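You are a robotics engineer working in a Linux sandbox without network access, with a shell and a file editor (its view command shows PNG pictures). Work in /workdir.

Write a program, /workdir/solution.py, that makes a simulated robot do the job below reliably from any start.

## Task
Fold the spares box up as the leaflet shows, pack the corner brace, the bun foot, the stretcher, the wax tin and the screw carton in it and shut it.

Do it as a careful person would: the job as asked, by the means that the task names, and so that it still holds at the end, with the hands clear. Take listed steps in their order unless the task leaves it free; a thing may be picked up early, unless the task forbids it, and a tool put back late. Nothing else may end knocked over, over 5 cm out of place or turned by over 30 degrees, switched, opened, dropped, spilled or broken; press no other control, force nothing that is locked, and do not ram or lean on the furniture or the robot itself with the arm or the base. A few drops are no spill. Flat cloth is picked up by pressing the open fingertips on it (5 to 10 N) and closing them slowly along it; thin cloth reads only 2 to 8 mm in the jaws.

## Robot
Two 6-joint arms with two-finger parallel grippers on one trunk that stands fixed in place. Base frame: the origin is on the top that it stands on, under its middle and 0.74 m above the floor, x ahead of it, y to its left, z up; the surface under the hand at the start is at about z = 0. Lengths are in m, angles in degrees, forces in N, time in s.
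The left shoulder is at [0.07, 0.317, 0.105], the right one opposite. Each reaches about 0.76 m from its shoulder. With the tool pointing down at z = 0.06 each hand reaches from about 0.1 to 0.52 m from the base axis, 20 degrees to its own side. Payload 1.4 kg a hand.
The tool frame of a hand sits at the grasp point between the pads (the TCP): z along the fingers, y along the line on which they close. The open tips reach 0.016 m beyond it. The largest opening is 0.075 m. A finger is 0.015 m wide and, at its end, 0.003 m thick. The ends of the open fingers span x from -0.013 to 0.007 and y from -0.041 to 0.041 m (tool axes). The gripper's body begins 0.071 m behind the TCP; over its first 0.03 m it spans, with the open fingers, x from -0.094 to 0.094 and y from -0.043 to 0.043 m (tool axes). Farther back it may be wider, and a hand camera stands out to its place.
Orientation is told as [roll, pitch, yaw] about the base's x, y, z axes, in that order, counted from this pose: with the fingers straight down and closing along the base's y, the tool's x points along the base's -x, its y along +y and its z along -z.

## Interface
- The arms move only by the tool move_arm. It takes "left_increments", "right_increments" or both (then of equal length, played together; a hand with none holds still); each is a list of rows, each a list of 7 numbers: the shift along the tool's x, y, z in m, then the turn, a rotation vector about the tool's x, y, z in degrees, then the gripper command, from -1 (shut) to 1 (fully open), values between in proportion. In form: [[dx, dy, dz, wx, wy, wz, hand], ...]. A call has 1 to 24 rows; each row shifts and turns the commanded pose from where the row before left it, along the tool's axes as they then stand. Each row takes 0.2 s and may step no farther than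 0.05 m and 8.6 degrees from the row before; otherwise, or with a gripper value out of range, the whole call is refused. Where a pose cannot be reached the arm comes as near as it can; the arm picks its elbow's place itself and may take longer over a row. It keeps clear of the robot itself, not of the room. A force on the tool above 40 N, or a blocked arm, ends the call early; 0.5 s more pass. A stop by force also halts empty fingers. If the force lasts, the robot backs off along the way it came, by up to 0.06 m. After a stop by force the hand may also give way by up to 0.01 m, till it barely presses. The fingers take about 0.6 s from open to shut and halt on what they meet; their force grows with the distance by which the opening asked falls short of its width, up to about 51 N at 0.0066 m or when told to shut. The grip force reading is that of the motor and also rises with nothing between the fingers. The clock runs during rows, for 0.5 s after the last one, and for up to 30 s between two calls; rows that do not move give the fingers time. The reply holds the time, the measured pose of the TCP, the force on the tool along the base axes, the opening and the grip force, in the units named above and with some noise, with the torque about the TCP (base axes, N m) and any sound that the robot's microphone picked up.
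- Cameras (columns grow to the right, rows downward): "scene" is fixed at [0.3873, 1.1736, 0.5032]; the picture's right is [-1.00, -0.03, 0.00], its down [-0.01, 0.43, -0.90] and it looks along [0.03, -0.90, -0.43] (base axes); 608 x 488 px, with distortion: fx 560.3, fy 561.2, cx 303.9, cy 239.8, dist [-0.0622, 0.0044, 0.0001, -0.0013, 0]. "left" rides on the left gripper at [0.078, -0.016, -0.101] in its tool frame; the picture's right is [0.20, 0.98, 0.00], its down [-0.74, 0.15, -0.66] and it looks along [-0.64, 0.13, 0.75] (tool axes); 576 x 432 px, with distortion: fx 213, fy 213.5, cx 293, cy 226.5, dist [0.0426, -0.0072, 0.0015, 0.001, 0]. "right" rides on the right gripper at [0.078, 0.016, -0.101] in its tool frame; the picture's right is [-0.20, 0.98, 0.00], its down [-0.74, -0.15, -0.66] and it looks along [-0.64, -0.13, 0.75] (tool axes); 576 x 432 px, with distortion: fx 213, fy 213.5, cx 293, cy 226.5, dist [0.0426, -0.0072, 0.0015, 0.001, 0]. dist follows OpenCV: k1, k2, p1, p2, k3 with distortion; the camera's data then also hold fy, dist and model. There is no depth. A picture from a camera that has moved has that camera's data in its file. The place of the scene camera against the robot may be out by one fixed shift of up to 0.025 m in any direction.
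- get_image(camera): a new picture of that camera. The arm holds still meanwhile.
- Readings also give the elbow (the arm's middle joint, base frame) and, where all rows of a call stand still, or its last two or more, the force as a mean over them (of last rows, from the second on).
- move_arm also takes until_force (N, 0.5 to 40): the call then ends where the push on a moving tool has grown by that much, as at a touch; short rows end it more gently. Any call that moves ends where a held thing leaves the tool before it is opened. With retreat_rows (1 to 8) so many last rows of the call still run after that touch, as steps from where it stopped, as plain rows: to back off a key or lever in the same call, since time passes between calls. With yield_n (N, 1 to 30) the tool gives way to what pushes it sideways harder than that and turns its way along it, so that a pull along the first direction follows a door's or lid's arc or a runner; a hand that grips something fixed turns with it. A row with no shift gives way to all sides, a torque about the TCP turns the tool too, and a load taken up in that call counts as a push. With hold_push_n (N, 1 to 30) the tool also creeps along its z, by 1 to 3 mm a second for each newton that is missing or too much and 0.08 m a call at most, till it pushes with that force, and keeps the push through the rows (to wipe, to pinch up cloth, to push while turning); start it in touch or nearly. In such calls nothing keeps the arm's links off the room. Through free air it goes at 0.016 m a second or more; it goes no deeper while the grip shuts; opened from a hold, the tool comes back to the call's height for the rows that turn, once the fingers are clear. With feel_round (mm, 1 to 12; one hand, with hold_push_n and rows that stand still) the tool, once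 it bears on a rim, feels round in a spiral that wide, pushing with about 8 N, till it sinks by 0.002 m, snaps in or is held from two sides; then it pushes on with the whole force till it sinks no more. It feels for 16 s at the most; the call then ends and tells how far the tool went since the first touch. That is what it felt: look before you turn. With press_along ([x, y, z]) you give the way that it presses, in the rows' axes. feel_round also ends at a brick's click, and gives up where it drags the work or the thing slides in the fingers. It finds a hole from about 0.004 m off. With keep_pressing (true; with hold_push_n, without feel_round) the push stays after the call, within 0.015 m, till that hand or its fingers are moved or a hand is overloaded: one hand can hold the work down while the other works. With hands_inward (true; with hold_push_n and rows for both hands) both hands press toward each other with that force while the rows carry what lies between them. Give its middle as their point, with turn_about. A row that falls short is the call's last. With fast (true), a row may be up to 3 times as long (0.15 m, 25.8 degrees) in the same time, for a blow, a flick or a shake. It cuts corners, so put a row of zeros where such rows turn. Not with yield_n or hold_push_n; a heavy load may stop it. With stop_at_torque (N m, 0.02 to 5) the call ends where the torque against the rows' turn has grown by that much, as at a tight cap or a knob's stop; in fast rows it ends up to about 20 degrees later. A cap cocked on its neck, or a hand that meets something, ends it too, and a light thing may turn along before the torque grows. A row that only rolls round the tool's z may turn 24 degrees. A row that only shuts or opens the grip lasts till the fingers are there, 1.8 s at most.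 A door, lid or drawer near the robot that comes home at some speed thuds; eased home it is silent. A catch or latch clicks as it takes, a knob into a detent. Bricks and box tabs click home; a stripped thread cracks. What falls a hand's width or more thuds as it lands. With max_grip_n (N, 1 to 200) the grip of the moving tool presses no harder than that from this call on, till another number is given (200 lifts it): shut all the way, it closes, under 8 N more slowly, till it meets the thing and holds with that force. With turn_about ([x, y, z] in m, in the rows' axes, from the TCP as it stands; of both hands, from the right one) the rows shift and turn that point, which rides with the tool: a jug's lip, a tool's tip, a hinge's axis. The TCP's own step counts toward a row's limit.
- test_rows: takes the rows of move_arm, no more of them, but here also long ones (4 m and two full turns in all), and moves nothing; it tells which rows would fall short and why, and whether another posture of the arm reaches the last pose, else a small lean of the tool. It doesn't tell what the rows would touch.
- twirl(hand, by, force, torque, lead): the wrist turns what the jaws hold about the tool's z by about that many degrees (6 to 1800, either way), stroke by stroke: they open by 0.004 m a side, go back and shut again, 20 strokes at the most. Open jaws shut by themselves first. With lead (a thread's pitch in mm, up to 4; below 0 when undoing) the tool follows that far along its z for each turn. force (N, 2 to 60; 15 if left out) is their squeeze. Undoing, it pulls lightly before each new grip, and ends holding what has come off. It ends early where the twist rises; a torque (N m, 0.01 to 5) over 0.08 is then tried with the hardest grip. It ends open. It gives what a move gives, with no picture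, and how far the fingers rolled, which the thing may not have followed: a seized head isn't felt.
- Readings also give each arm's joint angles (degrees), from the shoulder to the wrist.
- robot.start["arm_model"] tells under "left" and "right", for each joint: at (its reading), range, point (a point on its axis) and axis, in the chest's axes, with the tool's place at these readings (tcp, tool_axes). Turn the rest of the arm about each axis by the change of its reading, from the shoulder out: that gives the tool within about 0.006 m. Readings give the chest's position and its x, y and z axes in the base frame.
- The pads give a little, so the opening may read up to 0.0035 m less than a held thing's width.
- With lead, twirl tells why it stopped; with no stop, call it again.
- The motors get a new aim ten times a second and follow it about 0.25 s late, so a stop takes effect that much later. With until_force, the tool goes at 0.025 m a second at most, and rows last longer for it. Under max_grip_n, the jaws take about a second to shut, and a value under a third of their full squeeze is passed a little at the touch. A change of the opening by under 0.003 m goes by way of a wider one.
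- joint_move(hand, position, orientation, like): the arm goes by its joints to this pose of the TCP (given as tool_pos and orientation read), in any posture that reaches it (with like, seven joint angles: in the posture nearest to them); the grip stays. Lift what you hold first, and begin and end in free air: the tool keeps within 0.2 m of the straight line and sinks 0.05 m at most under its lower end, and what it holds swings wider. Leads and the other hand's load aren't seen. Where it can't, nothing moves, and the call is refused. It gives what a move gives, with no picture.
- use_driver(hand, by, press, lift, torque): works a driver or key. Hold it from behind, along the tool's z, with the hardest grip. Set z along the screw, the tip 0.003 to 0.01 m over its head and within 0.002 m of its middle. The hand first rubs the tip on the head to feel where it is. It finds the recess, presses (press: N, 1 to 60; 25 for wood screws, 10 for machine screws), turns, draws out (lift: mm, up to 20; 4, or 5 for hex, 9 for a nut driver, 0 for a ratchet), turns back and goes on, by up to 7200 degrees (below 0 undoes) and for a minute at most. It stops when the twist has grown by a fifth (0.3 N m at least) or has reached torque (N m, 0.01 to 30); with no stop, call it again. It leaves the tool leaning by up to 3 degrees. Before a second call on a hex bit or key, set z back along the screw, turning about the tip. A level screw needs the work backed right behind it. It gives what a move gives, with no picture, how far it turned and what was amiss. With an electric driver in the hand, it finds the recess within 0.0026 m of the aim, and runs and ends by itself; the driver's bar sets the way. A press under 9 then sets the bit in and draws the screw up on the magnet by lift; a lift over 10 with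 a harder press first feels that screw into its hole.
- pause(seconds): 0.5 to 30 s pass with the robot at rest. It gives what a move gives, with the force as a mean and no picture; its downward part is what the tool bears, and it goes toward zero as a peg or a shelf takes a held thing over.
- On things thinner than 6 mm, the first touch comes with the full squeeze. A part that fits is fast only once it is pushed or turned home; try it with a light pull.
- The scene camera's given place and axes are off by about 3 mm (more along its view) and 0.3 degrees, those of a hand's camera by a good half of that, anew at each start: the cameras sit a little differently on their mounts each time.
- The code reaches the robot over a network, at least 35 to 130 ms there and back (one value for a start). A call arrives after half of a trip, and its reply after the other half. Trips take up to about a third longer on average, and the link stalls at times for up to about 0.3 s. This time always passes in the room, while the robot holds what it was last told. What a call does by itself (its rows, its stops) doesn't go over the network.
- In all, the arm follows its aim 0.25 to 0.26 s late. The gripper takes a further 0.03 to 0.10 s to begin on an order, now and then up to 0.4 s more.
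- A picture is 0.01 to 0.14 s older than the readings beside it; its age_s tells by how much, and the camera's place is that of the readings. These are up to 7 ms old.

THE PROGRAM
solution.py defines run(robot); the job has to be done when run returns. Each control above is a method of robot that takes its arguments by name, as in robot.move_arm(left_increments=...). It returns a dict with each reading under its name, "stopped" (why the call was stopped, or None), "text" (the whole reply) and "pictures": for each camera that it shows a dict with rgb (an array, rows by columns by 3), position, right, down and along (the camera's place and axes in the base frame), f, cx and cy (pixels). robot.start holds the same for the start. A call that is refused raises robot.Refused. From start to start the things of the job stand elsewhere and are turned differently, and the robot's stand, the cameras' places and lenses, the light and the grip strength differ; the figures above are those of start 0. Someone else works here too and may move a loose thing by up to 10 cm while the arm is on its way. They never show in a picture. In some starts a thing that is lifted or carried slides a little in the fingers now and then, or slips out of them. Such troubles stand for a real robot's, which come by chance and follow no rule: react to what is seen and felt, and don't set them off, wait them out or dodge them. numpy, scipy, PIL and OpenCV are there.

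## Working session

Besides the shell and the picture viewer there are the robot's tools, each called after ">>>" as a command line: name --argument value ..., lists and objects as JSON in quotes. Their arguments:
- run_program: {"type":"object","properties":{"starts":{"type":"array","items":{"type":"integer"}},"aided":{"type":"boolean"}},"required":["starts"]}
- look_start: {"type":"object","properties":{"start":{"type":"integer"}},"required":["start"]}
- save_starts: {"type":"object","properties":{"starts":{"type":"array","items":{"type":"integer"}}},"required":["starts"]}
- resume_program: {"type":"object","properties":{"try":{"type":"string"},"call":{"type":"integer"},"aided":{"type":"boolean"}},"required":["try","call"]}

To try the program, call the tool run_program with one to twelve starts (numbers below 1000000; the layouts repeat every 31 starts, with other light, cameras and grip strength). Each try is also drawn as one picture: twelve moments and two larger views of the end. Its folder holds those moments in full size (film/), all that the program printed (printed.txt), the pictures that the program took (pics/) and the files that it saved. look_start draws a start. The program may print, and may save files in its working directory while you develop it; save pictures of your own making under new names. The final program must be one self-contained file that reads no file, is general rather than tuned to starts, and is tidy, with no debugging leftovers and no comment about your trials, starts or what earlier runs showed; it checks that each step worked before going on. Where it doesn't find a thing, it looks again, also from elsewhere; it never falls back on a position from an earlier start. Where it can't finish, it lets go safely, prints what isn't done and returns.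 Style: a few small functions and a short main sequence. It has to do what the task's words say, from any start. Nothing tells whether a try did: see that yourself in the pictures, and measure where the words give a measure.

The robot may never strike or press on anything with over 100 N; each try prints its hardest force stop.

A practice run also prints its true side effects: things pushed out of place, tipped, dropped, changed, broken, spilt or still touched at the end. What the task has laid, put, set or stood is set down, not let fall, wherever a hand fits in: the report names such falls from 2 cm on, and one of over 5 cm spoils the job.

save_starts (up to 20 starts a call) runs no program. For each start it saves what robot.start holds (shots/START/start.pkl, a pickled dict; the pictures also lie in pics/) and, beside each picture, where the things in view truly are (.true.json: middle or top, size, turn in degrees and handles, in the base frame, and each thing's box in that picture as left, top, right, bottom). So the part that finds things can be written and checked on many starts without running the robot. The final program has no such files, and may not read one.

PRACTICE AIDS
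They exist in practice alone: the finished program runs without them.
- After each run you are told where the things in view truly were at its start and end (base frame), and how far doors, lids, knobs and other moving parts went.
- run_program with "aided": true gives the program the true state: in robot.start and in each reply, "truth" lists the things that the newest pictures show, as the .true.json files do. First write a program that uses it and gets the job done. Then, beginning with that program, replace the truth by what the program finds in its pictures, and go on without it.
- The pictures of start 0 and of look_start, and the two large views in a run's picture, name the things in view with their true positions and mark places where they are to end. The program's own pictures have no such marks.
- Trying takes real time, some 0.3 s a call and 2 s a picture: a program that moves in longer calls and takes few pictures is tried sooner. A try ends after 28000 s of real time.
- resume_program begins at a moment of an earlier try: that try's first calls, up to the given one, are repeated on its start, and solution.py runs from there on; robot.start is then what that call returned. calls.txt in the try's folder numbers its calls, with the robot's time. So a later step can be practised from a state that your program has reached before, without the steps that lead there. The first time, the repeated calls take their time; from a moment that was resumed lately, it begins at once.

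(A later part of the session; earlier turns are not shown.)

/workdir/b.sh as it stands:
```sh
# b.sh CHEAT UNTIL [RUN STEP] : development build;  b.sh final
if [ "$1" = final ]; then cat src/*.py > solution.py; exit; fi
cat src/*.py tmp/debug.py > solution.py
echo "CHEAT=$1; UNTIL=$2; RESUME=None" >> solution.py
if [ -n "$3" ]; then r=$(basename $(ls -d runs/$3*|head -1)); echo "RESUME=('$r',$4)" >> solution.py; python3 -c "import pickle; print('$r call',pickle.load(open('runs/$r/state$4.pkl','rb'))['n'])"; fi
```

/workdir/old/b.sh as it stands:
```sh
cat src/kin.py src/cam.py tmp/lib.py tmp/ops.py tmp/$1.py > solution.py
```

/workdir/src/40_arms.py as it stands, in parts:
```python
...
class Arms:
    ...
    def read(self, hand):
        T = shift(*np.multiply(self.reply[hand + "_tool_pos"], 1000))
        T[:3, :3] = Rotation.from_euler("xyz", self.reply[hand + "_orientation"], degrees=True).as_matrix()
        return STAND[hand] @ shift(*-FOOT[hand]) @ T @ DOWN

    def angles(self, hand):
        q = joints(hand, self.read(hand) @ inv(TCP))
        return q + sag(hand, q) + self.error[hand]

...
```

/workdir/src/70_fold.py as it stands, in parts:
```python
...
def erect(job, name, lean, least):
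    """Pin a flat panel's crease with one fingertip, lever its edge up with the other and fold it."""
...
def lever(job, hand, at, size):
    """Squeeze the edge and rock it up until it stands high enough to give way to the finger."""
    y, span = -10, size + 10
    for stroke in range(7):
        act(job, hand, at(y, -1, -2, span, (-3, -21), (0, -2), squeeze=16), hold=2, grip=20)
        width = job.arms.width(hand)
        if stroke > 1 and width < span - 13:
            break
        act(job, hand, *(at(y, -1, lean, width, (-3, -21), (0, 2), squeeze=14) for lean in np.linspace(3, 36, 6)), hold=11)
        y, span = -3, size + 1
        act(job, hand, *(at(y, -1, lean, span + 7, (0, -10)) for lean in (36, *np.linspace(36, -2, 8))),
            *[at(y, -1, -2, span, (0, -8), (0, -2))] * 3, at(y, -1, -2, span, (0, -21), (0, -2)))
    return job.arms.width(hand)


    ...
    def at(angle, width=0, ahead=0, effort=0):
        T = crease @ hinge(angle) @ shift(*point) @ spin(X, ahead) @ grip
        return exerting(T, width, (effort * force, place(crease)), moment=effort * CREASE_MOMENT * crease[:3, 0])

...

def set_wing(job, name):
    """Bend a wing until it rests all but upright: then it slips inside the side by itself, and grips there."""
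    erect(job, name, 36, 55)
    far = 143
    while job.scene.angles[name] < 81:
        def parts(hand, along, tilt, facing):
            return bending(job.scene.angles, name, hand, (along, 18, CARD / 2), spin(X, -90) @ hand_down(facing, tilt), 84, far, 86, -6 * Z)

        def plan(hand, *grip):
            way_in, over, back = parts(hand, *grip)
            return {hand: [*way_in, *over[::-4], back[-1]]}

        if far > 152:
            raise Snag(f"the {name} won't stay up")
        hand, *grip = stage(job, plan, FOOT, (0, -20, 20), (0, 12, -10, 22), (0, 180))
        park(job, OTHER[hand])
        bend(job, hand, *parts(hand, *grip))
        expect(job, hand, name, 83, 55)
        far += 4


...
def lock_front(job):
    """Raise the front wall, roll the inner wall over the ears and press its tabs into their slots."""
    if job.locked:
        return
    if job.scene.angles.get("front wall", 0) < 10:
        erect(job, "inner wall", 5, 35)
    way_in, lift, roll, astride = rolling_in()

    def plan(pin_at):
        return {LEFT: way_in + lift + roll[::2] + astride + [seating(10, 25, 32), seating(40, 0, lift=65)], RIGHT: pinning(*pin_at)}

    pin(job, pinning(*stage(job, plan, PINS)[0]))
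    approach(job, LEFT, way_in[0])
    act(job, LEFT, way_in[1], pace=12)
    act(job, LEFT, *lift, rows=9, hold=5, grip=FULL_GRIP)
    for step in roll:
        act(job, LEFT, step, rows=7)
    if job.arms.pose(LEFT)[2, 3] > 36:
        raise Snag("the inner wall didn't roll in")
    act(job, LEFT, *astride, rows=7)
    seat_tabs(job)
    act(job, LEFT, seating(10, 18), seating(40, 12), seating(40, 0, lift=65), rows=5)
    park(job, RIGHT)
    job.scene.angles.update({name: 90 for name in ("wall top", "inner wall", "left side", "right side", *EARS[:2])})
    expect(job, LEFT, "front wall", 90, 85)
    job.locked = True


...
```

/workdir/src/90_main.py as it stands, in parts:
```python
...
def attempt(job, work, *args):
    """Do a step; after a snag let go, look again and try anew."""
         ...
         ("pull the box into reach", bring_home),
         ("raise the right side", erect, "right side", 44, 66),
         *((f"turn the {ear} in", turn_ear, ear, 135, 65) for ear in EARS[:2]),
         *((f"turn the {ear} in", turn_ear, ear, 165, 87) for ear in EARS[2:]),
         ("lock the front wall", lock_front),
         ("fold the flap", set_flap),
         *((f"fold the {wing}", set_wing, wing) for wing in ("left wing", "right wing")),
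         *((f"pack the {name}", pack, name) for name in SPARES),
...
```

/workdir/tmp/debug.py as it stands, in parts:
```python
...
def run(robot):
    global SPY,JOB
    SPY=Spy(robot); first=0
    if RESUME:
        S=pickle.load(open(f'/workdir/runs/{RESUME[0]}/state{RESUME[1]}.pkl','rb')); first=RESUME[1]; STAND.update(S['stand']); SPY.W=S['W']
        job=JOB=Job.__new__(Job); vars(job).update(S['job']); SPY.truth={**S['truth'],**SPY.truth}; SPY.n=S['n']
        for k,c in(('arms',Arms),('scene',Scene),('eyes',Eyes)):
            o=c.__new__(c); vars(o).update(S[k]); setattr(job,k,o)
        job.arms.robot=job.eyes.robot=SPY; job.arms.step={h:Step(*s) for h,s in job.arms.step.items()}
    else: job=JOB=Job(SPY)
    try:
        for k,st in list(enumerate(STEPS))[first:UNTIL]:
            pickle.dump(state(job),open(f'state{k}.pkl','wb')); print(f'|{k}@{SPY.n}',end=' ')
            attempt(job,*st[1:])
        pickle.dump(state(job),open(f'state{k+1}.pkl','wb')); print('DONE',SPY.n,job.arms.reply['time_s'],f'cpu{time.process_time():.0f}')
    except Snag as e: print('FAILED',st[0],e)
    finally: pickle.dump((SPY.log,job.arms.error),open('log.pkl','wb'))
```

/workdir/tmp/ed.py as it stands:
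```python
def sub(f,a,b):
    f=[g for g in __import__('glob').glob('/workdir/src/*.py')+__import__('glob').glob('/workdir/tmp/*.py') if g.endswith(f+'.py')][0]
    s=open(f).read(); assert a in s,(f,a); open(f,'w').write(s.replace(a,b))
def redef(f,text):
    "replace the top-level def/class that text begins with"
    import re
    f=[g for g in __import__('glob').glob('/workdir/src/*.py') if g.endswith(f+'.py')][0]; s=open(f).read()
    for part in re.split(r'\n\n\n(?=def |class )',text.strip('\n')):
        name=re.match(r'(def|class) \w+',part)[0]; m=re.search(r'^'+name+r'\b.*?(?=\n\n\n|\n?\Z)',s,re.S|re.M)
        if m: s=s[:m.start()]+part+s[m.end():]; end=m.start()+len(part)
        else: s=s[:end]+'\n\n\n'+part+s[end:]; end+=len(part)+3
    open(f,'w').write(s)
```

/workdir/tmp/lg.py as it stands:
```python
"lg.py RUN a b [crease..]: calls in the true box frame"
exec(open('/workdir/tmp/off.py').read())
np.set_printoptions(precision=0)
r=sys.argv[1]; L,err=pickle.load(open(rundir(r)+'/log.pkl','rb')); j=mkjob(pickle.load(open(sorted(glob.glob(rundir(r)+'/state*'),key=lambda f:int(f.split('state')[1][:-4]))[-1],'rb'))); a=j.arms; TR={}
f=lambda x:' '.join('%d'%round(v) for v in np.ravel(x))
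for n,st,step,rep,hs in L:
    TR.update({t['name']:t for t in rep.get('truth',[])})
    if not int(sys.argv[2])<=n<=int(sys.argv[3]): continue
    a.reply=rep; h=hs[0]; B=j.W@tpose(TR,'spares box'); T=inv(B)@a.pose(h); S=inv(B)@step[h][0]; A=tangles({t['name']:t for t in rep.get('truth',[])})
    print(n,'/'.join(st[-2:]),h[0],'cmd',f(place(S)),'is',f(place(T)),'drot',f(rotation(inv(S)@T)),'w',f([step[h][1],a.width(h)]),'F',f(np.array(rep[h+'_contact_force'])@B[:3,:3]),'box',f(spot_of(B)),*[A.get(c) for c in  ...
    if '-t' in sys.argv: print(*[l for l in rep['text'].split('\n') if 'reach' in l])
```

```bash
cd /workdir && cat > tmp/e.py <<'EOF'
exec(open('/workdir/tmp/ed.py').read())
sub('70_fold','''def set_wing(job, name):
    """Bend a wing until it rests all but upright: then it slips inside the side by itself, and grips there."""
    erect(job, name, 36, 55)
    far = 143
    while''','''def stand_up(job, name, far):
    """Bend a side or a wing until it rests all but upright."""
    erect(job, name, 36, 55)
    while''')
sub('70_fold','if far > 152:','if far > 156:')
sub('70_fold','''at(y, -1, -2, span, (-3, -21), (0, -2), squeeze=16), hold=2, grip=20)''','''at(y, -1, -4, span, (-3, -19), (0, -2), squeeze=16), rows=4, hold=2, grip=20)''')
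sub('70_fold','''np.linspace(36, -2, 8))),
            *[at(y, -1, -2, span, (0, -8), (0, -2))] * 3, at(y, -1, -2, span, (0, -21), (0, -2)))''','''np.linspace(36, -4, 8))),
            *[at(y, -1, -4, span, (0, -8), (0, -2))] * 3, at(y, -1, -4, span, (0, -19), (0, -2)))''')
sub('90_main','''         ("raise the right side", erect, "right side", 44, 66),
''','''         *((f"stand the {side} up", stand_up, side, 146) for side in ("right side", "left side")),
''')
sub('90_main','set_wing, wing)','stand_up, wing, 143)')
sub('90_main','turn_ear, ear, 165, 87)','turn_ear, ear, 171, 89)')
EOF
python3 tmp/e.py; OMP_NUM_THREADS=1 python3 tmp/plan.py '[5]' -v; sh b.sh 1 10; cat src/50_see.py
```

```text
5 [161. 206. -11.] |0 |1 ('left', 0, 0, 180) |2 car:l CARRY[203. 214.   6.] |3 ('left', 0, 22, 0) ('left', 20, 22, 0) |4 ('left', 0, 0, 180) |5 ((30, -245, 125, 25), 25, 0, -90) |6 ((30, -245, 125, 25), 0, 0, 90) |7 ((30, -245, 125, 25), 0, -12, -90) |8 ((30, -245, 125, 25), 25, 12, 90) |9 ('left', 35, 12, 0) ((30, -245, 125, 25),) |10 ('left', 0, 0, 180) ('left', -25, -10, 180) |11 ('right', 0, 12, 180) ('left', 0, 0, 0) |12 CARRY[219. 219.  15.] ('right', -15, 12, 0) ('right', 0, 12, 0) |13 str:l |14 bra:l(skew0 lean12) |15 car:r(skew0 lean-12) |16 foo:l |17 tin:r |18 (90, 50)  [344c 723s cpu55]
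# ---------------------------------------------------------------- pictures

def ramp(value, low, high):
    return np.clip((value - low) / (high - low), 0, 1)


# How much a pixel has each colour, from how much lighter, redder and yellower than the bench it is.
COLOURS = {"card": lambda light, red, yellow: ramp(red + yellow, 0.08, 0.34) * ramp(np.abs(red - 0.66 * yellow), 0.14, 0.08),
           "wood": lambda light, red, yellow: ramp(red - 0.66 * yellow, 0.04, 0.13) * ramp(red, 0.08, 0.2),
           "yellow": lambda light, red, yellow: ramp(yellow - 1.5 * red, 0.1, 0.3) * ramp(red - 0.09 * yellow, -0.01, 0.02),
           "green": lambda light, red, yellow: ramp(yellow - 1.5 * red, 0.15, 0.45) * ramp(red - 0.09 * yellow, 0.02, -0.01),
           "paper": lambda light, red, yellow: ramp(light, 0.2, 0.45) * ramp(red + yellow, 0.25, 0.15),
           "carton": lambda light, red, yellow: np.maximum(COLOURS["paper"](light + 0.1, red, yellow), ramp(red + yellow, -0.1, -0.3))}


class View:
    """A picture, with its lens, its camera's pose and the part of it that the robot hides."""

    def __init__(self, picture, camera):
        self.camera, self.dist = camera, np.array(picture.get("dist", np.zeros(5)), float)
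        self.lens = np.array([[picture["f"], 0, picture["cx"] - 0.5], [0, picture.get("fy", picture["f"]), picture["cy"] - 0.5], [0, 0, 1]])
        self.pose = shift(*np.multiply(picture["position"], 1000))
        self.pose[:3, :3] = Rotation.from_matrix(np.column_stack([picture[k] for k in ("right", "down", "along")])).as_matrix()
        r, g, b = cv2.split(np.log(cv2.GaussianBlur(np.asarray(picture["rgb"], np.float32), (0, 0), 0.7) + 8))
        self.tones = np.array([g, r - g, g - b])
        self.shown = np.ones(g.shape, np.float32)

    def project(self, points, pose=None):
        """The pixels of points, far outside the picture where the lens can't see them; and pixels to a mm there."""
        pose = self.pose if pose is None else pose
        seen = (points - place(pose)) @ pose[:3, :3]
        depth = np.maximum(seen[..., 2], norm(seen[..., :2], axis=-1) / 4 + 0.1)
        x, y = seen[..., 0] / depth, seen[..., 1] / depth
        k1, k2, p1, p2, k3 = self.dist
        r2 = np.minimum(x * x + y * y, 3.2)
        scale = 1 + r2 * (k1 + r2 * (k2 + r2 * k3))
        u, v = x * scale + 2 * p1 * x * y + p2 * (r2 + 2 * x * x), y * scale + p1 * (r2 + 2 * y * y) + 2 * p2 * x * y
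        return vector(u, v) * self.lens.diagonal()[:2] + self.lens[:2, 2], self.lens[0, 0] / depth

    def on_level(self, pixels, z):
        """The points at height z that these pixels show."""
        x, y = cv2.undistortPoints(np.reshape(pixels, (-1, 1, 2)).astype(float), self.lens, self.dist)[:, 0].T
        rays = vector(x, y, 1) @ self.pose[:3, :3].T
        return place(self.pose) + rays * (z - self.pose[2, 3]) / np.minimum(rays[:, 2:], -1e-3)

    def blot(self, mask, corners):
        """Clear the part of a mask that a convex body covers."""
        hull = cv2.convexHull(self.project(corners)[0].round().astype(np.int32))
        cv2.fillConvexPoly(mask, hull, 0)

    def colour(self, name):
        return COLOURS[name](*self.tones).astype(np.float32)


def sample(image, pixels):
    rows = pixels.reshape(-1, pixels.shape[-2], 2).astype(np.float32)
    return cv2.remap(image, rows, None, cv2.INTER_LINEAR).reshape(pixels.shape[:-1])


class Eyes:
    """Takes pictures, and knows how the cameras sit and how they show the grey of the bench."""

    def __init__(self, robot):
        self.robot, self.grey, self.given = robot, {}, {}
        for hand in FOOT:
            tool = shift(*np.multiply(robot.start[hand + "_tool_pos"], 1000))
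            tool[:3, :3] = Rotation.from_matrix(np.transpose(robot.start["arm_model"][hand]["tool_axes"])).as_matrix()
            self.given[hand] = TCP @ inv(tool) @ View(robot.start["pictures"][hand], hand).pose
        self.mount = dict(self.given)

    def picture(self, job, camera):
        view = View(self.robot.get_image(camera=camera)["pictures"][camera], camera)
        if camera in FOOT:
            q = joints(camera, STAND[camera] @ shift(*-FOOT[camera]) @ view.pose @ inv(self.given[camera]))
            view.joints = q + sag(camera, q)
            view.pose = links(camera, view.joints + job.arms.error[camera])[-1] @ self.mount[camera]
        for hand in FOOT:
            self.hide_arm(view, hand, job.arms.angles(hand), job.arms.width(hand))
        self.balance(view)
        return view

    def hide_arm(self, view, hand, q, width):
        own = len(HAND_BALLS) + 2 if hand == view.camera else 0
        centres = np.vstack([balls(hand, q, width)[own:], apply(STAND[hand], np.outer((30, 90, 150), Z))])
        pixels, scales = view.project(centres)
        for pixel, radius in zip(pixels.astype(int).tolist(), scales * (np.r_[RADII[own:], 45, 45, 45] + 8)):
            cv2.circle(view.shown, pixel, int(min(radius, 250)), 0, -1)
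        if own:
            T = view.pose @ inv(self.mount[hand])
            finger = np.vstack([vector(*grid((8, -8), (-1.5, 5), 2)), vector(*grid((9, -72), (-3, 29), -74))]) + Y * width / 2
            for part in (finger, finger * (1, -1, 1), vector(*grid((9, -96), np.array([1, -1]) * max(52, width / 2 + 30), (-72, -150)))):
                view.blot(view.shown, apply(T, part))

    def balance(self, view):
        """Make the picture's tones relative to the bench's."""
        pixels = view.project(apply(BENCH, vector(*grid(np.arange(0, 360, 12), np.arange(-550, 650, 12), 0))))[0]
        tones = np.array([sample(tone, pixels) for tone in view.tones]).T
        grey = (sample(view.shown, pixels) == 1) & (np.abs(tones[:, 1:].sum(1)) < 0.2) & (tones[:, 0] > 4.2)
        known = self.grey.setdefault(view.camera, [])
        if grey.sum() > 60:
            known.append(np.median(tones[grey], axis=0))
        view.tones -= np.median(known or [(4.7, 0, 0)], axis=0).astype(np.float32)[:, None, None]


def search(score, guesses, reaches, arm):
    """The best of the guesses (x, y, heading), refined at ever shorter reach, and its score; arm is the thing's radius."""
    random = np.random.default_rng(0)
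    for reach in reaches:
        scores = np.concatenate([score(flat(*guesses[k:k + 1000].T), reach) for k in range(0, len(guesses), 1000)])
        best = guesses[np.argsort(-scores)[:8]]
        guesses = np.vstack([best, best.repeat(25, 0) + random.normal(size=(200, 3)) * reach * (0.6, 0.6, 35 / arm)])
    return flat(*best[0]), scores.max()


def guesses_near(T, distance, turn, count=200):
    spread = np.random.default_rng(1).uniform(-1, 1, (count, 3)) * (distance, distance, turn)
    return vector(T[0, 3], T[1, 3], heading(T)) + np.vstack([np.zeros(3), spread])


# ---------------------------------------------------------------- finding the box

def depth_inside(name, points):
    """How far points of the flat blank lie inside a panel's outline."""
    corners = PANELS[name].corners
    inward = np.cross(Z, np.roll(corners, -1, 0) - corners)
    inward /= norm(inward, axis=1)[:, None]
    return (points @ inward.T - dot(corners, inward)).min(-1)


def panel_edges(name):
    """Points on a panel's free edges and on its own crease, the way along them, and which are on the crease."""
    points, along, side = along_outline(PANELS[name].corners, 6)
    crease = (side == len(PANELS[name].corners) - 1) & (name != "floor")
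    joined = np.max([depth_inside(other, points + np.cross(along, Z) * 0.3) for other in PANELS], axis=0) > 0
    return [each[crease | ~joined] for each in (points + Z * CARD / 2, along, crease)]


EDGES = {name: panel_edges(name) for name in PANELS}


def box_edges(angles):
    """Points on the box's edges, points a mm along them and points a mm outside; and which of them make a line."""
    points, sharp = [], []
    shape = np.broadcast(0, *angles.values()).shape
    for name, (on, along, crease) in EDGES.items():
        T = np.broadcast_to(folded(name, angles), shape + (4, 4))
        points.append([apply(T, on + offset) for offset in (0, along, np.cross(along, Z))])
        sharp.append(~crease | (np.broadcast_to(angles.get(name, 0), shape)[..., None] > 40))
    return *np.concatenate(points, axis=-2), np.concatenate(sharp, axis=-1)


def unhidden(points, eye, angles):
    """Which points no panel hides from the eye, all in the box's frame."""
    clear = True
    for name in PANELS:
        T = shift(z=-CARD / 2) @ inv(folded(name, angles))
        a, b = apply(T, points), apply(T, [eye])
        part = a[..., 2] / (a[..., 2] - b[..., 2] + 1e-9)
        clear = clear & ~((part > 0.02) & (part < 1) & (depth_inside(name, a + (b - a) * part[..., None]) > -1.5))
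    return clear


def across(view, on, along, outside, pose=None):
    """Pixels of points on edges, the outward way across the edges in the picture, and pixels to a mm."""
    pixels, scale = view.project(on, pose)
    way = (view.project(along, pose)[0] - pixels)[..., ::-1] * (1, -1)
    way /= norm(way, axis=-1, keepdims=True) + 1e-9
    return pixels, way * np.sign(dot(view.project(outside, pose)[0] - pixels, way))[..., None], scale


def edge_match(view, box, angles, thin=1):
    """A function that tells, for poses of the box, how well each of its edge points shows, and if it should."""
    *points, sharp = box_edges(angles)
    sharp = (sharp & unhidden(points[0], place(inv(box) @ view.pose), angles))[..., ::thin]
    card = view.colour("card")

    def match(boxes, reach):
        pixels, way, scale = across(view, *(apply(boxes, each[..., ::thin, :]) for each in points))
        way = way * np.maximum(reach * scale, 1.3)[..., None]
        (card_in, light_in, shown_in), (card_out, light_out, shown_out) = (
            [sample(image, side) for image in (card, view.tones[0], view.shown)] for side in (pixels - way, pixels + way))
        shading = card_in * card_out * ramp(np.abs(light_in - light_out), 0.03, 0.3) * (reach < 6)
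        shown = sharp * shown_in * shown_out
        return (card_in - card_out + 0.7 * shading) * shown, shown

    return match


def fit_box(views, box, angles, guesses, reaches):
    """The pose of the box, and the share of its edges that show where they should."""
    matches = [edge_match(view, box, angles, 1 + len(guesses) // 2000) for view in views]
    box, _ = search(lambda boxes, reach: sum(match(boxes, reach)[0].sum(-1) for match in matches), guesses, reaches, 170)
    found, shown = np.sum([np.sum(match(box, 3), axis=1) for match in matches], axis=0)
    return box, found / (shown + 10)


def fit_angle(view, box, angles, name):
    """The angle of a crease."""
    trials = np.arange(-4, 125, 0.5)
    match = edge_match(view, box, {**angles, name: trials})
    scores = sum((found - 0.1 * shown).sum(-1) for found, shown in (match(box, 1.5), match(box, 3)))
    return trials[np.argmax(np.convolve(np.pad(scores, 2, "edge"), np.ones(5), "valid"))]


def flat_outline():
    """Points on the top edge of the flat blank where it borders on the bench, as box_edges gives them."""
    on, along, outside, sharp = box_edges({})
    free = sharp & (np.max([depth_inside(name, on + 7 * (outside - on)) for name in PANELS], axis=0) < -3)
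    free &= ~((on[:, 1] > 190) & (np.abs(np.abs(on[:, 0]) - 56) < 20))  # the tabs
    return np.array([on, along, outside])[:, free] + Z * CARD / 2


def find_outline(view, pose, outline, reach):
    """The points of the blank's outline that show within reach pixels of their place, their pixels and the way across."""
    pixels, way, _ = across(view, *outline, pose)
    steps = np.arange(-reach - 2, reach + 2.1, 0.5)
    lines = pixels[:, None] + way[:, None] * steps[:, None]
    profile = sample(view.colour("card") if reach > 4 else view.tones.sum(0), lines)
    drop = profile[:, :-4] - profile[:, 4:]
    peak = np.maximum(drop - 0.7 * drop.max(1, keepdims=True), 0) * (np.abs(np.arange(drop.shape[1]) - drop.argmax(1)[:, None]) < 4)
    offset = peak @ steps[2:-2] / (peak.sum(1) + 1e-9)
    good = (drop.max(1) > 0.12) & (np.abs(offset) < reach) & (sample(view.shown, lines).min(1) == 1)
    return good, (pixels + way * offset[:, None])[good], way[good]


def calibrate(job, views):
    """Fit the blank's pose and each arm's joint errors, camera mount and stand to the blank's outline."""
    eyes, box, outline = job.eyes, job.scene.box, flat_outline()
    of_arm = [0.5, 0.5, 0.5, 3, 2, 4, 1.5, 1.5, 1.5, 0.15, 0.15, 0.15, 12, 4, 1.5, 0.3, 0.4]
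    doubt = np.r_[30, 30, 5, of_arm * 2, np.tile([0.1, 0.05, 0.05, 0.05, 0.05, 0.08], len(views))]
    found = np.zeros(len(doubt))

    def arm(hand, x):
        return motion(FOOT[hand] + x[12:15], (x[15], x[16] - 0.9, 0)), x[:6], eyes.given[hand] @ motion(x[6:9], x[9:12])

    def poses(view, x):
        stand, error, mount = arm(view.camera, x[3:20])
        return stand @ inv(STAND[view.camera]) @ links(view.camera, view.joints + error + x[20:])[-1] @ mount, box @ flat(*x[:3])

    parts = [np.r_[:3, np.arange(3, 20) + 17 * (view.camera == RIGHT), 37 + 6 * k:43 + 6 * k] for k, view in enumerate(views)]
    for reach in (60, 50, 40, 32, 25, 20, 14, 10, 6, 4, 3, 3):
        stiff, misses = np.diag(doubt ** -2.0), []
        pull = stiff @ found
        for view, part in zip(views, parts):
            camera, blank_pose = poses(view, found[part])
            good, pixels, way = find_outline(view, camera, apply(blank_pose, outline), reach)
            miss = np.array([dot(view.project(apply(B, outline[0, good]), C)[0] - pixels, way)
                             for C, B in (poses(view, x) for x in found[part] + 1e-4 * np.eye(27, 26, -1))])
            slope, weight = (miss[1:] - miss[0]) / 1e-4, 1 / (max(0.45, reach / 8) ** 2 + miss[0] ** 2)
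            stiff[np.ix_(part, part)] += slope * weight @ slope.T
            pull[part] += slope * weight @ miss[0]
            misses += [np.median(np.abs(miss[0])) if good.sum() > 20 else reach]
        found -= np.linalg.solve(stiff, pull)
    if np.percentile(misses, 80) > 0.4:
        raise Snag("the blank's outline doesn't fit the pictures")
    for view, part in zip(views, parts):
        view.pose, job.scene.box = poses(view, found[part])
    for hand, x in zip(FOOT, found[3:37].reshape(2, 17)):
        stand, error, eyes.mount[hand] = arm(hand, x)
        job.arms.correct(hand, stand, error)


# ---------------------------------------------------------------- finding the other things

def looks(name):
    """A thing's colour and the corners of the part of it that has that colour."""
    if name == "leaflet":
        return "paper", apply(spin(X, LEAFLET_SLOPE), vector(*grid((-0.5, 0.5), (0, 1), 0)) * LEAFLET)
    colour, size, _, corners = SOLIDS[name]
    if colour in ("carton", "yellow"):
        corners = corners[corners[:, 2] == size[2]]
    return colour, corners * {"stretcher": (0.85, 0.95, 1), "tape measure": (0.9, 0.9, 1)}.get(name, 1)


def silhouette_match(view, colour, shown, corners, reach):
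    """For convex bodies, how much more of a colour lies just inside their outline than outside, and how much shows."""
    pixels, scale = view.project(corners)
    ways = vector(cos(np.arange(0, 360, 15)), sin(np.arange(0, 360, 15)))
    hull = np.take_along_axis(pixels, np.argmax(pixels @ ways.T, axis=1)[..., None], axis=1)
    sides = np.roll(hull, -1, 1) - hull
    length = norm(sides, axis=-1) + 1e-6
    out = sides[..., ::-1] * (1, -1) / length[..., None] * np.maximum(reach * scale.mean(1), 1.2)[:, None, None]
    found = visible = 0
    for part in (0.1, 0.3, 0.5, 0.7, 0.9):
        inner, outer = hull + part * sides - out, hull + part * sides + out
        weight = sample(shown, inner) * sample(shown, outer) * length / length.sum(1, keepdims=True) / 5
        found, visible = found + dot(sample(colour, inner) - sample(colour, outer), weight), visible + weight.sum(1)
    return np.array([found, visible])


def blob_guesses(view, colour, level):
    """A guess at every heading for each patch of a colour on the bench."""
    _, _, stats, centres = cv2.connectedComponentsWithStats(cv2.morphologyEx(np.uint8(colour > 0.5), cv2.MORPH_CLOSE, np.ones((3, 3))))
    points = view.on_level(centres, level)
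    across_bench = apply(inv(BENCH), points)[:, 0]
    area = stats[:, cv2.CC_STAT_AREA] / view.project(points)[1] ** 2
    points = points[(area > 250) & (area < 15000) & (across_bench > -30) & (across_bench < BENCH_DEPTH) & (norm(points, axis=1) < 1150)]
    return [guesses_near(shift(*point), 22, 180, 400) for point in points]


def fit_thing(scene, name, views, guesses=None, reaches=(7, 5, 3, 2, 1.2, 1)):
    """The pose of a thing that fits the pictures best, and how well (0 to 1)."""
    colour_name, corners = looks(name)
    images = []
    for view in views:
        shown = view.shown.copy()
        for other, T in scene.places.items():
            if other != name and looks(other)[0] in ("paper", colour_name):
                view.blot(shown, apply(T, looks(other)[1]))
        images.append((view, view.colour(colour_name), shown))
    if guesses is None:
        guesses = [each for view, colour, shown in images for each in blob_guesses(view, colour * shown, corners[:, 2].mean())]
        if not guesses:
            return None, 0
        guesses = np.vstack(guesses)[::1 + len(guesses) // 15]

    def score(poses, reach):
        found, visible = sum(silhouette_match(*each, apply(poses, corners), reach) for each in images)
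        return found / np.maximum(visible + 0.1, 0.8)

    T, _ = search(score, guesses, reaches, norm(corners[:, :2], axis=1).max())
    return T, score(T[None], max(3, reaches[-1]))[0]
```

```bash
cd /workdir && cat > tmp/e.py <<'EOF'
exec(open('/workdir/tmp/ed.py').read())
sub('70_fold','''    if job.scene.angles.get("front wall", 0) < 10:
        erect(job, "inner wall", 5, 35)
''','')
sub('90_main','''         ("lock the front wall"''','''         ("raise the inner wall", erect, "inner wall", 5, 35),
         ("lock the front wall"''')
sub('debug',"            attempt(job,*st[1:])","            attempt(job,*st[1:]) if k+1!=UNTIL else st[1](job,*st[2:])")
EOF
python3 tmp/e.py; sh b.sh 1 11
```

```text
(no output)
```

>>> run_program --starts '[5,3]' --aided true

```text
start 5: the program ran to its end; ended at 925 s after 390 calls; force stops 0; side effects: none; picture: runs/078_start5/film.png
truly, at the start (base frame, m): spares box middle [0.321, 0.313, 0.002], turned 120.0 degrees; corner brace middle [0.631, 0.477, 0.016], turned 44.0 degrees; spares box inside top [0.319, 0.312, 0.003], turned 120.0 degrees; bun foot middle [0.488, 0.634, 0.014], turned -130.0 degrees; stretcher middle [0.572, 0.569, 0.011], turned 3.0 degrees; wax tin middle [0.384, -0.161, 0.011], turned 164.0 degrees; screw carton middle [0.275, 0.039, 0.013], turned 22.0 degrees; spares box right side middle [0.258, 0.423, 0.002], turned to 0.0 degrees (shut 90.0, open 0.0); spares box right back ear middle [0.163, 0.369, 0.002], turned to 0.0 degrees (shut 90.0, open 0.0); spares box right front ear middle [0.353, 0.478, 0.002], turned to -0.0 degrees (shut 90.0, open 0.0); tape measure middle [0.198, -0.071, 0.019], turned -49.0 degrees; spares box right lid wing middle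 [0.074, 0.306, 0.002], turned to 0.0 degrees (shut 90.0, open 0.0); spares box back wall middle [0.226, 0.259, 0.002], turned to -0.0 degrees (shut 90.0, open 0.0); spares box front wall middle [0.416, 0.368, 0.002], turned to -0.0 degrees (shut 90.0, open 0.0); spares box wall top middle [0.441, 0.382, 0.002], turned to -0.0 degrees (shut 90.0, open 0.0); spares box lid middle [0.135, 0.207, 0.002], turned to 0.0 degrees (shut 90.0, open 0.0)
truly, at the end (base frame, m): spares box middle [0.353, 0.286, 0.002], turned 136.0 degrees; corner brace middle [0.631, 0.477, 0.016], turned 44.0 degrees; spares box inside top [0.352, 0.285, 0.003], turned 136.0 degrees; bun foot middle [0.488, 0.634, 0.014], turned -130.0 degrees; stretcher middle [0.572, 0.569, 0.011], turned 3.0 degrees; wax tin middle [0.384, -0.161, 0.011], turned 164.0 degrees; screw carton middle [0.335, -0.071, 0.013], turned -49.0 degrees; spares box wall top middle [0.409, 0.344, 0.053], turned to 86.4 degrees (shut 90.0, open 0.0); spares box inner wall middle [0.406, 0.341, 0.028], turned to 92.7 degrees (shut 90.0, open 0.0); spares box front wall middle [0.411, 0.347, 0.027], turned to 89.4 degrees (shut 90.0, open 0.0); spares box left side middle [0.426, 0.215, 0.027], turned to 89.1 degrees (shut 90.0, open 0.0); spares box left back ear middle [0.349, 0.177, 0.028], turned to 90.0 degrees (shut 90.0, open 0.0); spares box right side middle [0.28, 0.357, 0.027], turned to 89.1 degrees (shut 90.0, open 0.0); spares box right back ear middle [0.244, 0.279, 0.028], turned to 90.8 degrees (shut 90.0, open 0.0); spares box back wall middle [0.276, 0.207, 0.002], turned to -0.7 degrees (shut 90.0, open 0.0); spares box lid middle [0.204, 0.132, 0.002], turned to 0.5 degrees (shut 90.0, open 0.0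)
truly, parts that move: spares box right side turns from 90 (shut) to 0 (open) degrees: 0 at the start, 0 to 143.4 on the way, 89.1 at the end; spares box right back ear turns from 90 (shut) to 0 (open) degrees: 0 at the start, -15.8 to 166.2 on the way, 90.8 at the end; spares box right front ear turns from 90 (shut) to 0 (open) degrees: -0 at the start, -15.4 to 136.8 on the way, 89.6 at the end; spares box right lid wing turns from 90 (shut) to 0 (open) degrees: 0 at the start, 0 to 0.5 on the way, 0.4 at the end; spares box back wall turns from 90 (shut) to 0 (open) degrees: -0 at the start, -3.4 to 4.8 on the way, -0.7 at the end; spares box front wall turns from 90 (shut) to 0 (open) degrees: -0 at the start, -1.2 to 90.6 on the way, 89.4 at the end; spares box wall top turns from 90 (shut) to 0 (open) degrees: -0 at the start, -1.9 to 88.7 on the way, 86.4 at the end; spares box lid turns from 90 (shut) to 0 (open) degrees: 0 at the start, -0.3 to 2.6 on the way, 0.5 at the end
|0@0 |1@65 (left,0,0,180) LS=67/69.8 |2@89 pick SC:l s0 l0 w40 CARRY[202. 212.   6.]->[201. 207.   5.] |3@114 (left,15,12,0) RS=66/69.1 (left,0,22,0) RS=80/81.6 |4@145 (left,0,0,180) <box 147 err[7. 1.] 2.2 s0.51> LS=82/82.2 |5@155 ((30,-245,125,25),25,0,-90) LFE=80/78.8 |6@171 ((30,-245,125,25),0,0,90) RFE=80/77.6 |7@182 ((30,-245,125,25),0,-12,-90) LBE=82/80.5 Trying again: the left back ear stands at only 82 degrees.
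((30,-245,100,25),0,-12,-90) LBE=86/85.4 Trying again: the left back ear stands at only 86 degrees.
((30,-245,125,25),0,-12,-90) LBE=88/87.5 Trying again: the left back ear stands at only 88 degrees.
((30,-245,125,25),0,-12,-90) <box 265 err[6. 0.] -1.0 s0.46> LBE=86/88.1 Trying again: the left back ear stands at only 88 degrees.
((30,-245,125,25),0,-12,-90) <box 291 err[6. 1.] -1.7 s0.43> LBE=80/84.0 Trying again: the left back ear stands at only 84 degrees.
CARRY[202. 212.   6.]->[207. 210.   5.] ((30,-245,125,25),0,0,-90) LBE=92/90.0 |8@323 ((30,-245,125,25),25,12,90) RBE=93/90.9 |9@335 (left,-35,0,0) IW=44/47.0 |10@362 ((30,-245,125,25),) !385 ['heard: click, click']
FW=90/89.4 DONE 390 924.6 cpu84

start 3: the program ran to its end; ended at 357 s after 172 calls; force stops 6, the hardest at 40 N; side effects: none; picture: runs/078_start3/film.png
truly, at the start (base frame, m): spares box middle [0.276, 0.282, 0.002], turned 122.0 degrees; corner brace middle [0.411, 0.575, 0.016], turned -25.0 degrees; spares box inside top [0.275, 0.281, 0.003], turned 122.0 degrees; bun foot middle [0.537, 0.429, 0.014], turned 37.0 degrees; stretcher middle [0.492, 0.211, 0.011], turned 46.0 degrees; wax tin middle [0.322, -0.276, 0.011], turned -48.0 degrees; screw carton middle [0.237, -0.234, 0.013], turned 145.0 degrees; spares box right side middle [0.208, 0.389, 0.002], turned to 0.0 degrees (shut 90.0, open 0.0); spares box right front ear middle [0.301, 0.448, 0.002], turned to -0.0 degrees (shut 90.0, open 0.0); tape measure middle [0.128, -0.141, 0.019], turned -49.0 degrees; spares box right back ear middle [0.116, 0.331, 0.002], turned to 0.0 degrees (shut 90.0, open 0.0); leaflet middle [0.494, -0.006, 0.133], turned -136.0 degrees; spares box front wall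 middle [0.369, 0.34, 0.002], turned to -0.0 degrees (shut 90.0, open 0.0); spares box right lid wing middle [0.03, 0.265, 0.002], turned to 0.0 degrees (shut 90.0, open 0.0); spares box wall top middle [0.393, 0.356, 0.002], turned to -0.0 degrees (shut 90.0, open 0.0); spares box inner wall middle [0.417, 0.371, 0.002], turned to -0.0 degrees (shut 90.0, open 0.0)
truly, at the end (base frame, m): spares box middle [0.34, 0.285, 0.002], turned 137.0 degrees; corner brace middle [0.411, 0.575, 0.016], turned -25.0 degrees; spares box inside top [0.339, 0.284, 0.003], turned 137.0 degrees; bun foot middle [0.537, 0.429, 0.014], turned 37.0 degrees; stretcher middle [0.492, 0.211, 0.011], turned 46.0 degrees; wax tin middle [0.322, -0.276, 0.011], turned -48.0 degrees; screw carton middle [0.237, -0.234, 0.013], turned 145.0 degrees; spares box right side middle [0.249, 0.369, 0.014], turned to 29.9 degrees (shut 90.0, open 0.0); spares box right front ear middle [0.324, 0.45, 0.014], turned to 0.2 degrees (shut 90.0, open 0.0); spares box right back ear middle [0.176, 0.289, 0.014], turned to 0.1 degrees (shut 90.0, open 0.0); spares box front wall middle [0.415, 0.366, 0.002], turned to 0.0 degrees (shut 90.0, open 0.0); spares box wall top middle [0.434, 0.387, 0.002], turned to -0.0 degrees (shut 90.0, open 0.0); spares box inner wall middle [0.454, 0.408, 0.002], turned to -0.0 degrees (shut 90.0, open 0.0); spares box back wall middle [0.266, 0.205, 0.002], turned to 0.0 degrees (shut 90.0, open 0.0); spares box left side middle [0.421, 0.211, 0.026], turned to 70.7 degrees (shut 90.0, open 0.0); spares box left front ear middle [0.496, 0.292, 0.026], turned to -0.0 degrees (shut 90.0, open 0.0)
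truly, parts that move: spares box right side turns from 90 (shut) to 0 (open) degrees: 0 at the start, 0 to 57.8 on the way, 29.9 at the end; spares box right front ear turns from 90 (shut) to 0 (open) degrees: -0 at the start, -0 to 0.2 on the way, 0.2 at the end; spares box right back ear turns from 90 (shut) to 0 (open) degrees: 0 at the start, 0 to 0.1 on the way, 0.1 at the end; spares box front wall turns from 90 (shut) to 0 (open) degrees: -0 at the start, -0 to 0.4 on the way, 0 at the end; spares box right lid wing turns from 90 (shut) to 0 (open) degrees: 0 at the start, 0 to 0.1 on the way, 0.1 at the end; spares box wall top turns from 90 (shut) to 0 (open) degrees: -0 at the start, -0 to -0 on the way, -0 at the end; spares box inner wall turns from 90 (shut) to 0 (open) degrees: -0 at the start, -0 to -0 on the way, -0 at the end; spares box back wall turns from 90 (shut) to 0 (open) degrees: -0 at the start, -0.1 to 0.1 on the way, 0 at the end
|0@0 |1@65 (left,0,0,180) LS=67/71.3 |2@88 CARRY[207. 212.   7.]->[204. 206.   7.] |3@97 (left,35,12,0) Trying again: the left arm fell short (stopped in row 2 (left hand): the force on the tool passed its limit at 40 N (the readings are from after the stop)).
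(left,35,12,0) Trying again: the left arm fell short (stopped in row 3 (left hand): the force on the tool passed its limit at 40 N (the readings are from after the stop)).
(left,35,12,0) Trying again: the left arm fell short (stopped in row 4 (left hand): the force on the tool passed its limit at 40 N (the readings are from after the stop)).
(left,35,12,0) Trying again: the left arm fell short (stopped in row 4 (left hand): the force on the tool passed its limit at 40 N (the readings are from after the stop)).
(left,35,12,0) Trying again: the left arm fell short (stopped in row 4 (left hand): the force on the tool passed its limit at 40 N (the readings are from after the stop)).
(left,35,12,0) FAILED stand the right side up the left arm fell short (stopped in row 3 (left hand): the force on the tool passed its limit at 40 N (the readings are from after the stop))
```

```bash
cd /workdir; python3 tmp/lg.py 78.3 99 135 'right side' -q | grep -v "let_go\|travel"; python3 tmp/lg.py 78.5 182 335 'left back ear' 'left side' 'right back ear' -q | grep bend | cut -d' ' -f1,4-
```

```text
100 stand_up/erect l cmd -129 38 11 is -128 38 13 drot 0 0 0 w 61 61 F 0 -1 0 box 205 207 7 0.1 q 26 -4 131 41 0 -23
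101 stand_up/erect l cmd -121 38 0 is -127 35 3 drot -1 0 0 w 61 61 F -4 -2 7 box 205 207 7 0.1 q 24 -2 132 39 1 -23
102 stand_up/erect l cmd -121 38 -3 is -129 29 -1 drot -1 2 1 w 61 61 F -1 1 28 box 205 207 7 0.1 q 23 -1 132 40 3 -24
103 erect/lever l cmd -123 38 -3 is -128 33 0 drot -2 1 0 w 45 51 F -4 -1 25 box 205 207 7 0.1 q 24 -2 132 40 2 -24
104 erect/lever l cmd -113 38 14 is -120 35 18 drot -1 1 1 w 37 47 F -4 1 20 box 205 207 7 40.9 q 2 24 106 70 34 -47
105 erect/lever l cmd -125 38 -3 is -133 31 -1 drot -2 1 0 w 52 52 F -1 2 23 box 205 207 7 11.9 q 25 -2 132 40 2 -23
106 erect/lever l cmd -123 40 -3 is -128 34 -1 drot -1 1 0 w 36 47 F -4 1 25 box 203 207 8 11.6 q 24 -2 132 39 2 -23
107 erect/lever l cmd -117 38 13 is -120 36 18 drot -1 1 0 w 33 46 F -4 1 22 box 203 207 7 52.3 q 3 24 107 69 34 -47
108 erect/lever l cmd -123 40 -3 is -131 33 0 drot -2 2 0 w 52 52 F -2 0 24 box 203 207 8 17.1 q 25 -2 132 40 2 -23
109 erect/lever l cmd -123 40 -3 is -127 34 0 drot -1 1 0 w 36 46 F -3 -2 26 box 203 207 8 16.9 q 24 -2 132 40 1 -23
110 erect/lever l cmd -116 40 12 is -118 37 17 drot -1 1 0 w 32 45 F -4 0 22 box 203 207 8 57.8 q 3 24 107 69 33 -47
111 erect/lever l cmd -122 39 -3 is -130 32 -1 drot -2 2 0 w 52 54 F -1 0 23 box 202 207 8 26.5 q 24 -2 132 40 2 -23
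112 erect/lever l cmd -122 39 -3 is -127 35 2 drot -1 1 0 w 36 53 F 0 -1 3 box 202 207 8 26.5 q 24 -3 132 40 2 -23
121 stand_up/erect l cmd -128 38 11 is -127 38 13 drot 0 0 0 w 61 62 F 0 1 2 box 203 207 7 29.9 q 26 -4 131 41 0 -22
122 stand_up/erect l cmd -120 38 0 is -126 36 3 drot -1 0 0 w 61 62 F -4 -1 6 box 203 207 7 29.9 q 24 -3 132 39 1 -23
123 stand_up/erect l cmd -120 38 -3 is -128 30 -2 drot -1 2 1 w 61 61 F -3 -1 29 box 203 207 7 29.9 q 23 -1 132 40 3 -24
124 erect/lever l cmd -121 38 -3 is -122 34 3 drot -1 0 1 w 45 54 F 0 -1 2 box 202 206 7 29.8 q 23 -2 132 39 2 -24
133 stand_up/erect l cmd -128 39 11 is -127 38 12 drot 0 0 0 w 61 61 F 1 0 1 box 204 206 7 29.9 q 26 -4 131 40 0 -22
134 stand_up/erect l cmd -120 39 0 is -125 37 3 drot -1 0 0 w 61 61 F -4 -1 8 box 204 206 7 29.9 q 25 -3 132 39 1 -23
135 stand_up/erect l cmd -120 39 -3 is -128 31 -2 drot -1 2 0 w 61 61 F -1 0 27 box 204 206 7 29.9 q 23 -1 132 40 3 -24
185 cmd 101 -123 31 is 101 -125 33 drot 0 0 0 w 60 60 F 0 1 1 box 203 205 4 -5.8 82.4 -2.6 q -21 22 101 65 -11 -65
186 cmd 101 -123 31 is 102 -125 32 drot 0 0 0 w 0 2 F 1 0 0 box 203 205 4 -0.5 88.8 -2.6 q -21 22 100 65 -11 -65
187 cmd 78 -38 31 is 73 -47 30 drot 1 -2 -16 w 0 4 F 4 -3 2 box 223 218 -3 142.3 91.4 None q -32 18 105 60 9 77
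188 cmd 72 -40 31 is 74 -46 30 drot -1 -3 -9 w 0 5 F 5 -3 3 box 231 223 -6 143.9 92.2 None q -32 17 106 58 9 84
189 cmd 43 -89 33 is 57 -87 31 drot 0 -4 1 w 0 2 F 1 -1 0 box 231 223 -6 80.6 89.6 -2.6 q -28 28 91 72 2 17
190 cmd 43 -89 33 is 50 -89 34 drot 0 -2 1 w 40 40 F 0 -1 -1 box 231 223 -6 80.5 82.7 -2.6 q -28 28 91 74 3 17
191 cmd 43 -89 83 is 45 -92 79 drot 0 0 0 w 40 40 F 2 1 1 box 231 223 -6 80.5 82.7 -2.6 q -29 19 92 76 4 16
207 cmd 60 -87 33 is 58 -88 33 drot 0 0 0 w 60 60 F -2 0 0 box 231 223 -6 80.5 82.7 -2.6 q -30 31 87 76 4 17
208 cmd 60 -87 33 is 59 -88 34 drot 0 0 0 w 0 2 F 1 -2 2 box 231 223 -6 82.5 82.6 -2.6 q -30 31 87 76 4 17
209 cmd 81 -36 31 is 79 -42 31 drot -1 -3 -9 w 0 4 F 3 -2 3 box 254 226 -11 153.4 90.7 None q -33 17 106 56 8 98
210 cmd 81 -36 31 is 79 -42 31 drot -1 -3 -9 w 0 4 F 3 -2 4 box 254 226 -11 153.5 90.7 None q -33 17 105 56 8 98
211 cmd 44 -84 33 is 55 -85 32 drot 0 -3 1 w 0 2 F -1 -2 0 box 255 227 -11 85.4 84.0 -2.1 q -31 31 87 73 4 24
212 cmd 44 -84 33 is 48 -86 34 drot 0 -1 0 w 40 40 F -1 0 1 box 255 227 -11 85.4 82.7 -2.1 q -30 31 87 75 4 24
213 cmd 44 -84 83 is 45 -86 83 drot 0 0 0 w 40 40 F -1 -1 -2 box 255 227 -11 85.4 82.7 -2.1 q -30 22 87 77 4 24
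232 cmd 59 -83 33 is 58 -83 34 drot 0 0 0 w 60 60 F 0 1 -1 box 255 227 -11 85.4 82.6 -2.1 q -31 34 83 77 5 24
233 cmd 60 -84 33 is 58 -85 35 drot 0 0 0 w 0 2 F 0 -1 0 box 254 228 -11 86.0 82.6 -2.1 q -31 34 83 77 5 24
234 cmd 90 -35 31 is 82 -40 32 drot 0 -3 -10 w 0 4 F 1 -3 5 box 268 229 -15 154.4 90.1 None q -34 19 103 57 9 102
235 cmd 90 -35 31 is 82 -41 32 drot 0 -3 -9 w 0 4 F 2 -2 4 box 268 229 -15 154.4 90.0 None q -34 19 103 57 9 102
236 cmd 52 -82 33 is 57 -83 34 drot -1 -1 0 w 0 2 F -1 -2 -1 box 268 230 -15 87.5 83.1 -2.1 q -32 33 84 75 6 28
237 cmd 52 -82 33 is 53 -83 34 drot 0 0 0 w 40 40 F -3 -1 0 box 268 230 -15 87.5 82.7 -2.1 q -32 33 84 76 6 28
238 cmd 52 -82 83 is 51 -82 81 drot 0 0 0 w 40 40 F 0 -1 0 box 268 230 -15 87.5 82.7 -2.1 q -31 24 84 77 5 29
257 cmd 59 -83 33 is 57 -84 34 drot 0 0 0 w 60 60 F -1 -1 0 box 263 231 -13 87.5 82.6 -2.1 q -32 34 83 77 6 28
258 cmd 59 -83 33 is 58 -83 34 drot 0 0 0 w 0 2 F -1 0 0 box 263 231 -13 88.3 82.6 -2.1 q -32 34 82 77 6 28
259 cmd 90 -36 31 is 82 -41 33 drot 0 -2 -10 w 0 4 F 1 -2 2 box 275 231 -16 154.7 90.0 None q -34 20 102 56 9 104
260 cmd 90 -36 31 is 82 -41 33 drot 0 -2 -10 w 0 4 F 1 -2 3 box 275 231 -16 154.8 90.0 None q -34 20 102 56 9 104
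261 cmd 53 -82 33 is 57 -82 35 drot -1 -1 0 w 0 2 F 1 -1 1 box 275 231 -16 88.1 82.0 -1.5 q -33 34 82 76 7 29
262 cmd 53 -82 33 is 55 -82 34 drot -1 -1 0 w 40 40 F 0 0 -1 box 275 231 -16 88.1 82.1 -1.5 q -32 34 82 76 6 29
263 cmd 53 -82 83 is 54 -82 83 drot 0 0 0 w 40 40 F 2 2 0 box 275 231 -16 88.1 82.0 None q -32 25 82 78 5 30
283 cmd 59 -83 33 is 59 -82 34 drot 0 0 0 w 60 60 F 0 -1 1 box 265 233 -13 88.1 82.0 -1.5 q -32 35 81 77 6 28
284 cmd 59 -83 33 is 59 -83 33 drot 0 0 0 w 0 2 F -1 0 -1 box 265 233 -13 88.5 81.9 -1.5 q -32 35 81 77 6 28
285 cmd 80 -37 31 is 78 -44 32 drot -1 -3 -10 w 0 5 F 3 -3 2 box 293 237 -21 150.4 90.5 None q -34 20 102 55 8 104
286 cmd 80 -37 31 is 79 -44 32 drot -1 -3 -10 w 0 5 F 3 -4 3 box 293 237 -21 150.6 90.4 None q -34 20 102 56 8 104
287 cmd 47 -87 33 is 58 -86 33 drot -1 -2 1 w 0 2 F 1 -2 1 box 291 237 -20 84.0 82.7 -1.4 q -33 35 81 75 6 30
288 cmd 46 -86 33 is 49 -86 35 drot 0 -1 0 w 40 40 F 0 -1 0 box 291 237 -20 84.0 82.6 -1.4 q -32 35 81 77 6 30
289 cmd 46 -86 83 is 45 -86 82 drot 0 0 0 w 40 40 F -1 0 -1 box 291 237 -20 84.0 82.6 -1.4 q -31 26 82 78 5 31
315 cmd 60 -86 33 is 58 -86 35 drot 0 0 0 w 60 60 F 1 0 -1 box 206 210 6 84.0 82.4 -1.4 q -26 19 101 63 0 12
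316 cmd 60 -86 33 is 58 -86 34 drot 0 0 0 w 0 2 F -1 -1 0 box 206 210 6 84.0 82.4 -1.4 q -26 19 100 63 0 12
317 cmd 99 -37 31 is 89 -39 33 drot 1 -1 -7 w 0 3 F 1 -1 2 box 207 210 6 163.1 86.7 None q -25 19 100 64 -1 97
318 cmd 99 -37 31 is 89 -39 33 drot 1 -1 -6 w 0 3 F 2 -2 2 box 207 210 6 163.1 86.7 None q -25 19 100 64 -1 97
319 cmd 60 -81 33 is 59 -81 34 drot 0 0 0 w 0 2 F 1 0 1 box 207 211 5 90.0 82.5 None q -26 19 100 63 0 18
320 cmd 60 -81 33 is 58 -81 33 drot 0 0 0 w 40 40 F 0 0 0 box 207 211 5 90.0 82.5 None q -26 20 100 63 0 18
321 cmd 60 -81 83 is 58 -80 82 drot 0 0 0 w 40 40 F 2 1 1 box 207 211 5 90.0 82.5 -1.3 q -26 10 100 65 0 18
327 cmd -102 -126 31 is -102 -127 32 drot 0 0 0 w 60 60 F 0 -2 -1 box 207 211 5 90.0 None -1.3 q -17 -33 144 68 -13 92
328 cmd -101 -124 31 is -89 -122 34 drot -3 -1 1 w 0 2 F 0 1 0 box 204 210 6 90.0 None 24.0 q -17 -33 144 66 -14 92
329 cmd -94 -37 31 is -93 -37 33 drot 1 0 2 w 0 2 F 0 -1 0 box 204 210 6 90.0 None 166.2 q 9 -18 137 50 4 -27
330 cmd -94 -37 31 is -93 -37 33 drot 1 0 2 w 0 2 F -1 0 0 box 204 210 6 90.0 None 166.2 q 9 -18 137 50 4 -27
331 cmd -57 -80 33 is -59 -81 34 drot 0 0 -1 w 0 2 F -1 0 0 box 204 210 6 90.0 None 90.9 q -9 -19 137 51 -8 32
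332 cmd -57 -80 33 is -59 -80 33 drot 0 0 0 w 40 40 F -1 -1 0 box 204 210 6 90.0 None 90.9 q -9 -19 137 51 -8 33
333 cmd -57 -80 83 is -59 -79 82 drot 0 0 0 w 40 40 F 0 0 -1 box 204 210 6 90.0 None 90.9 q -9 -29 133 58 -8 33
```

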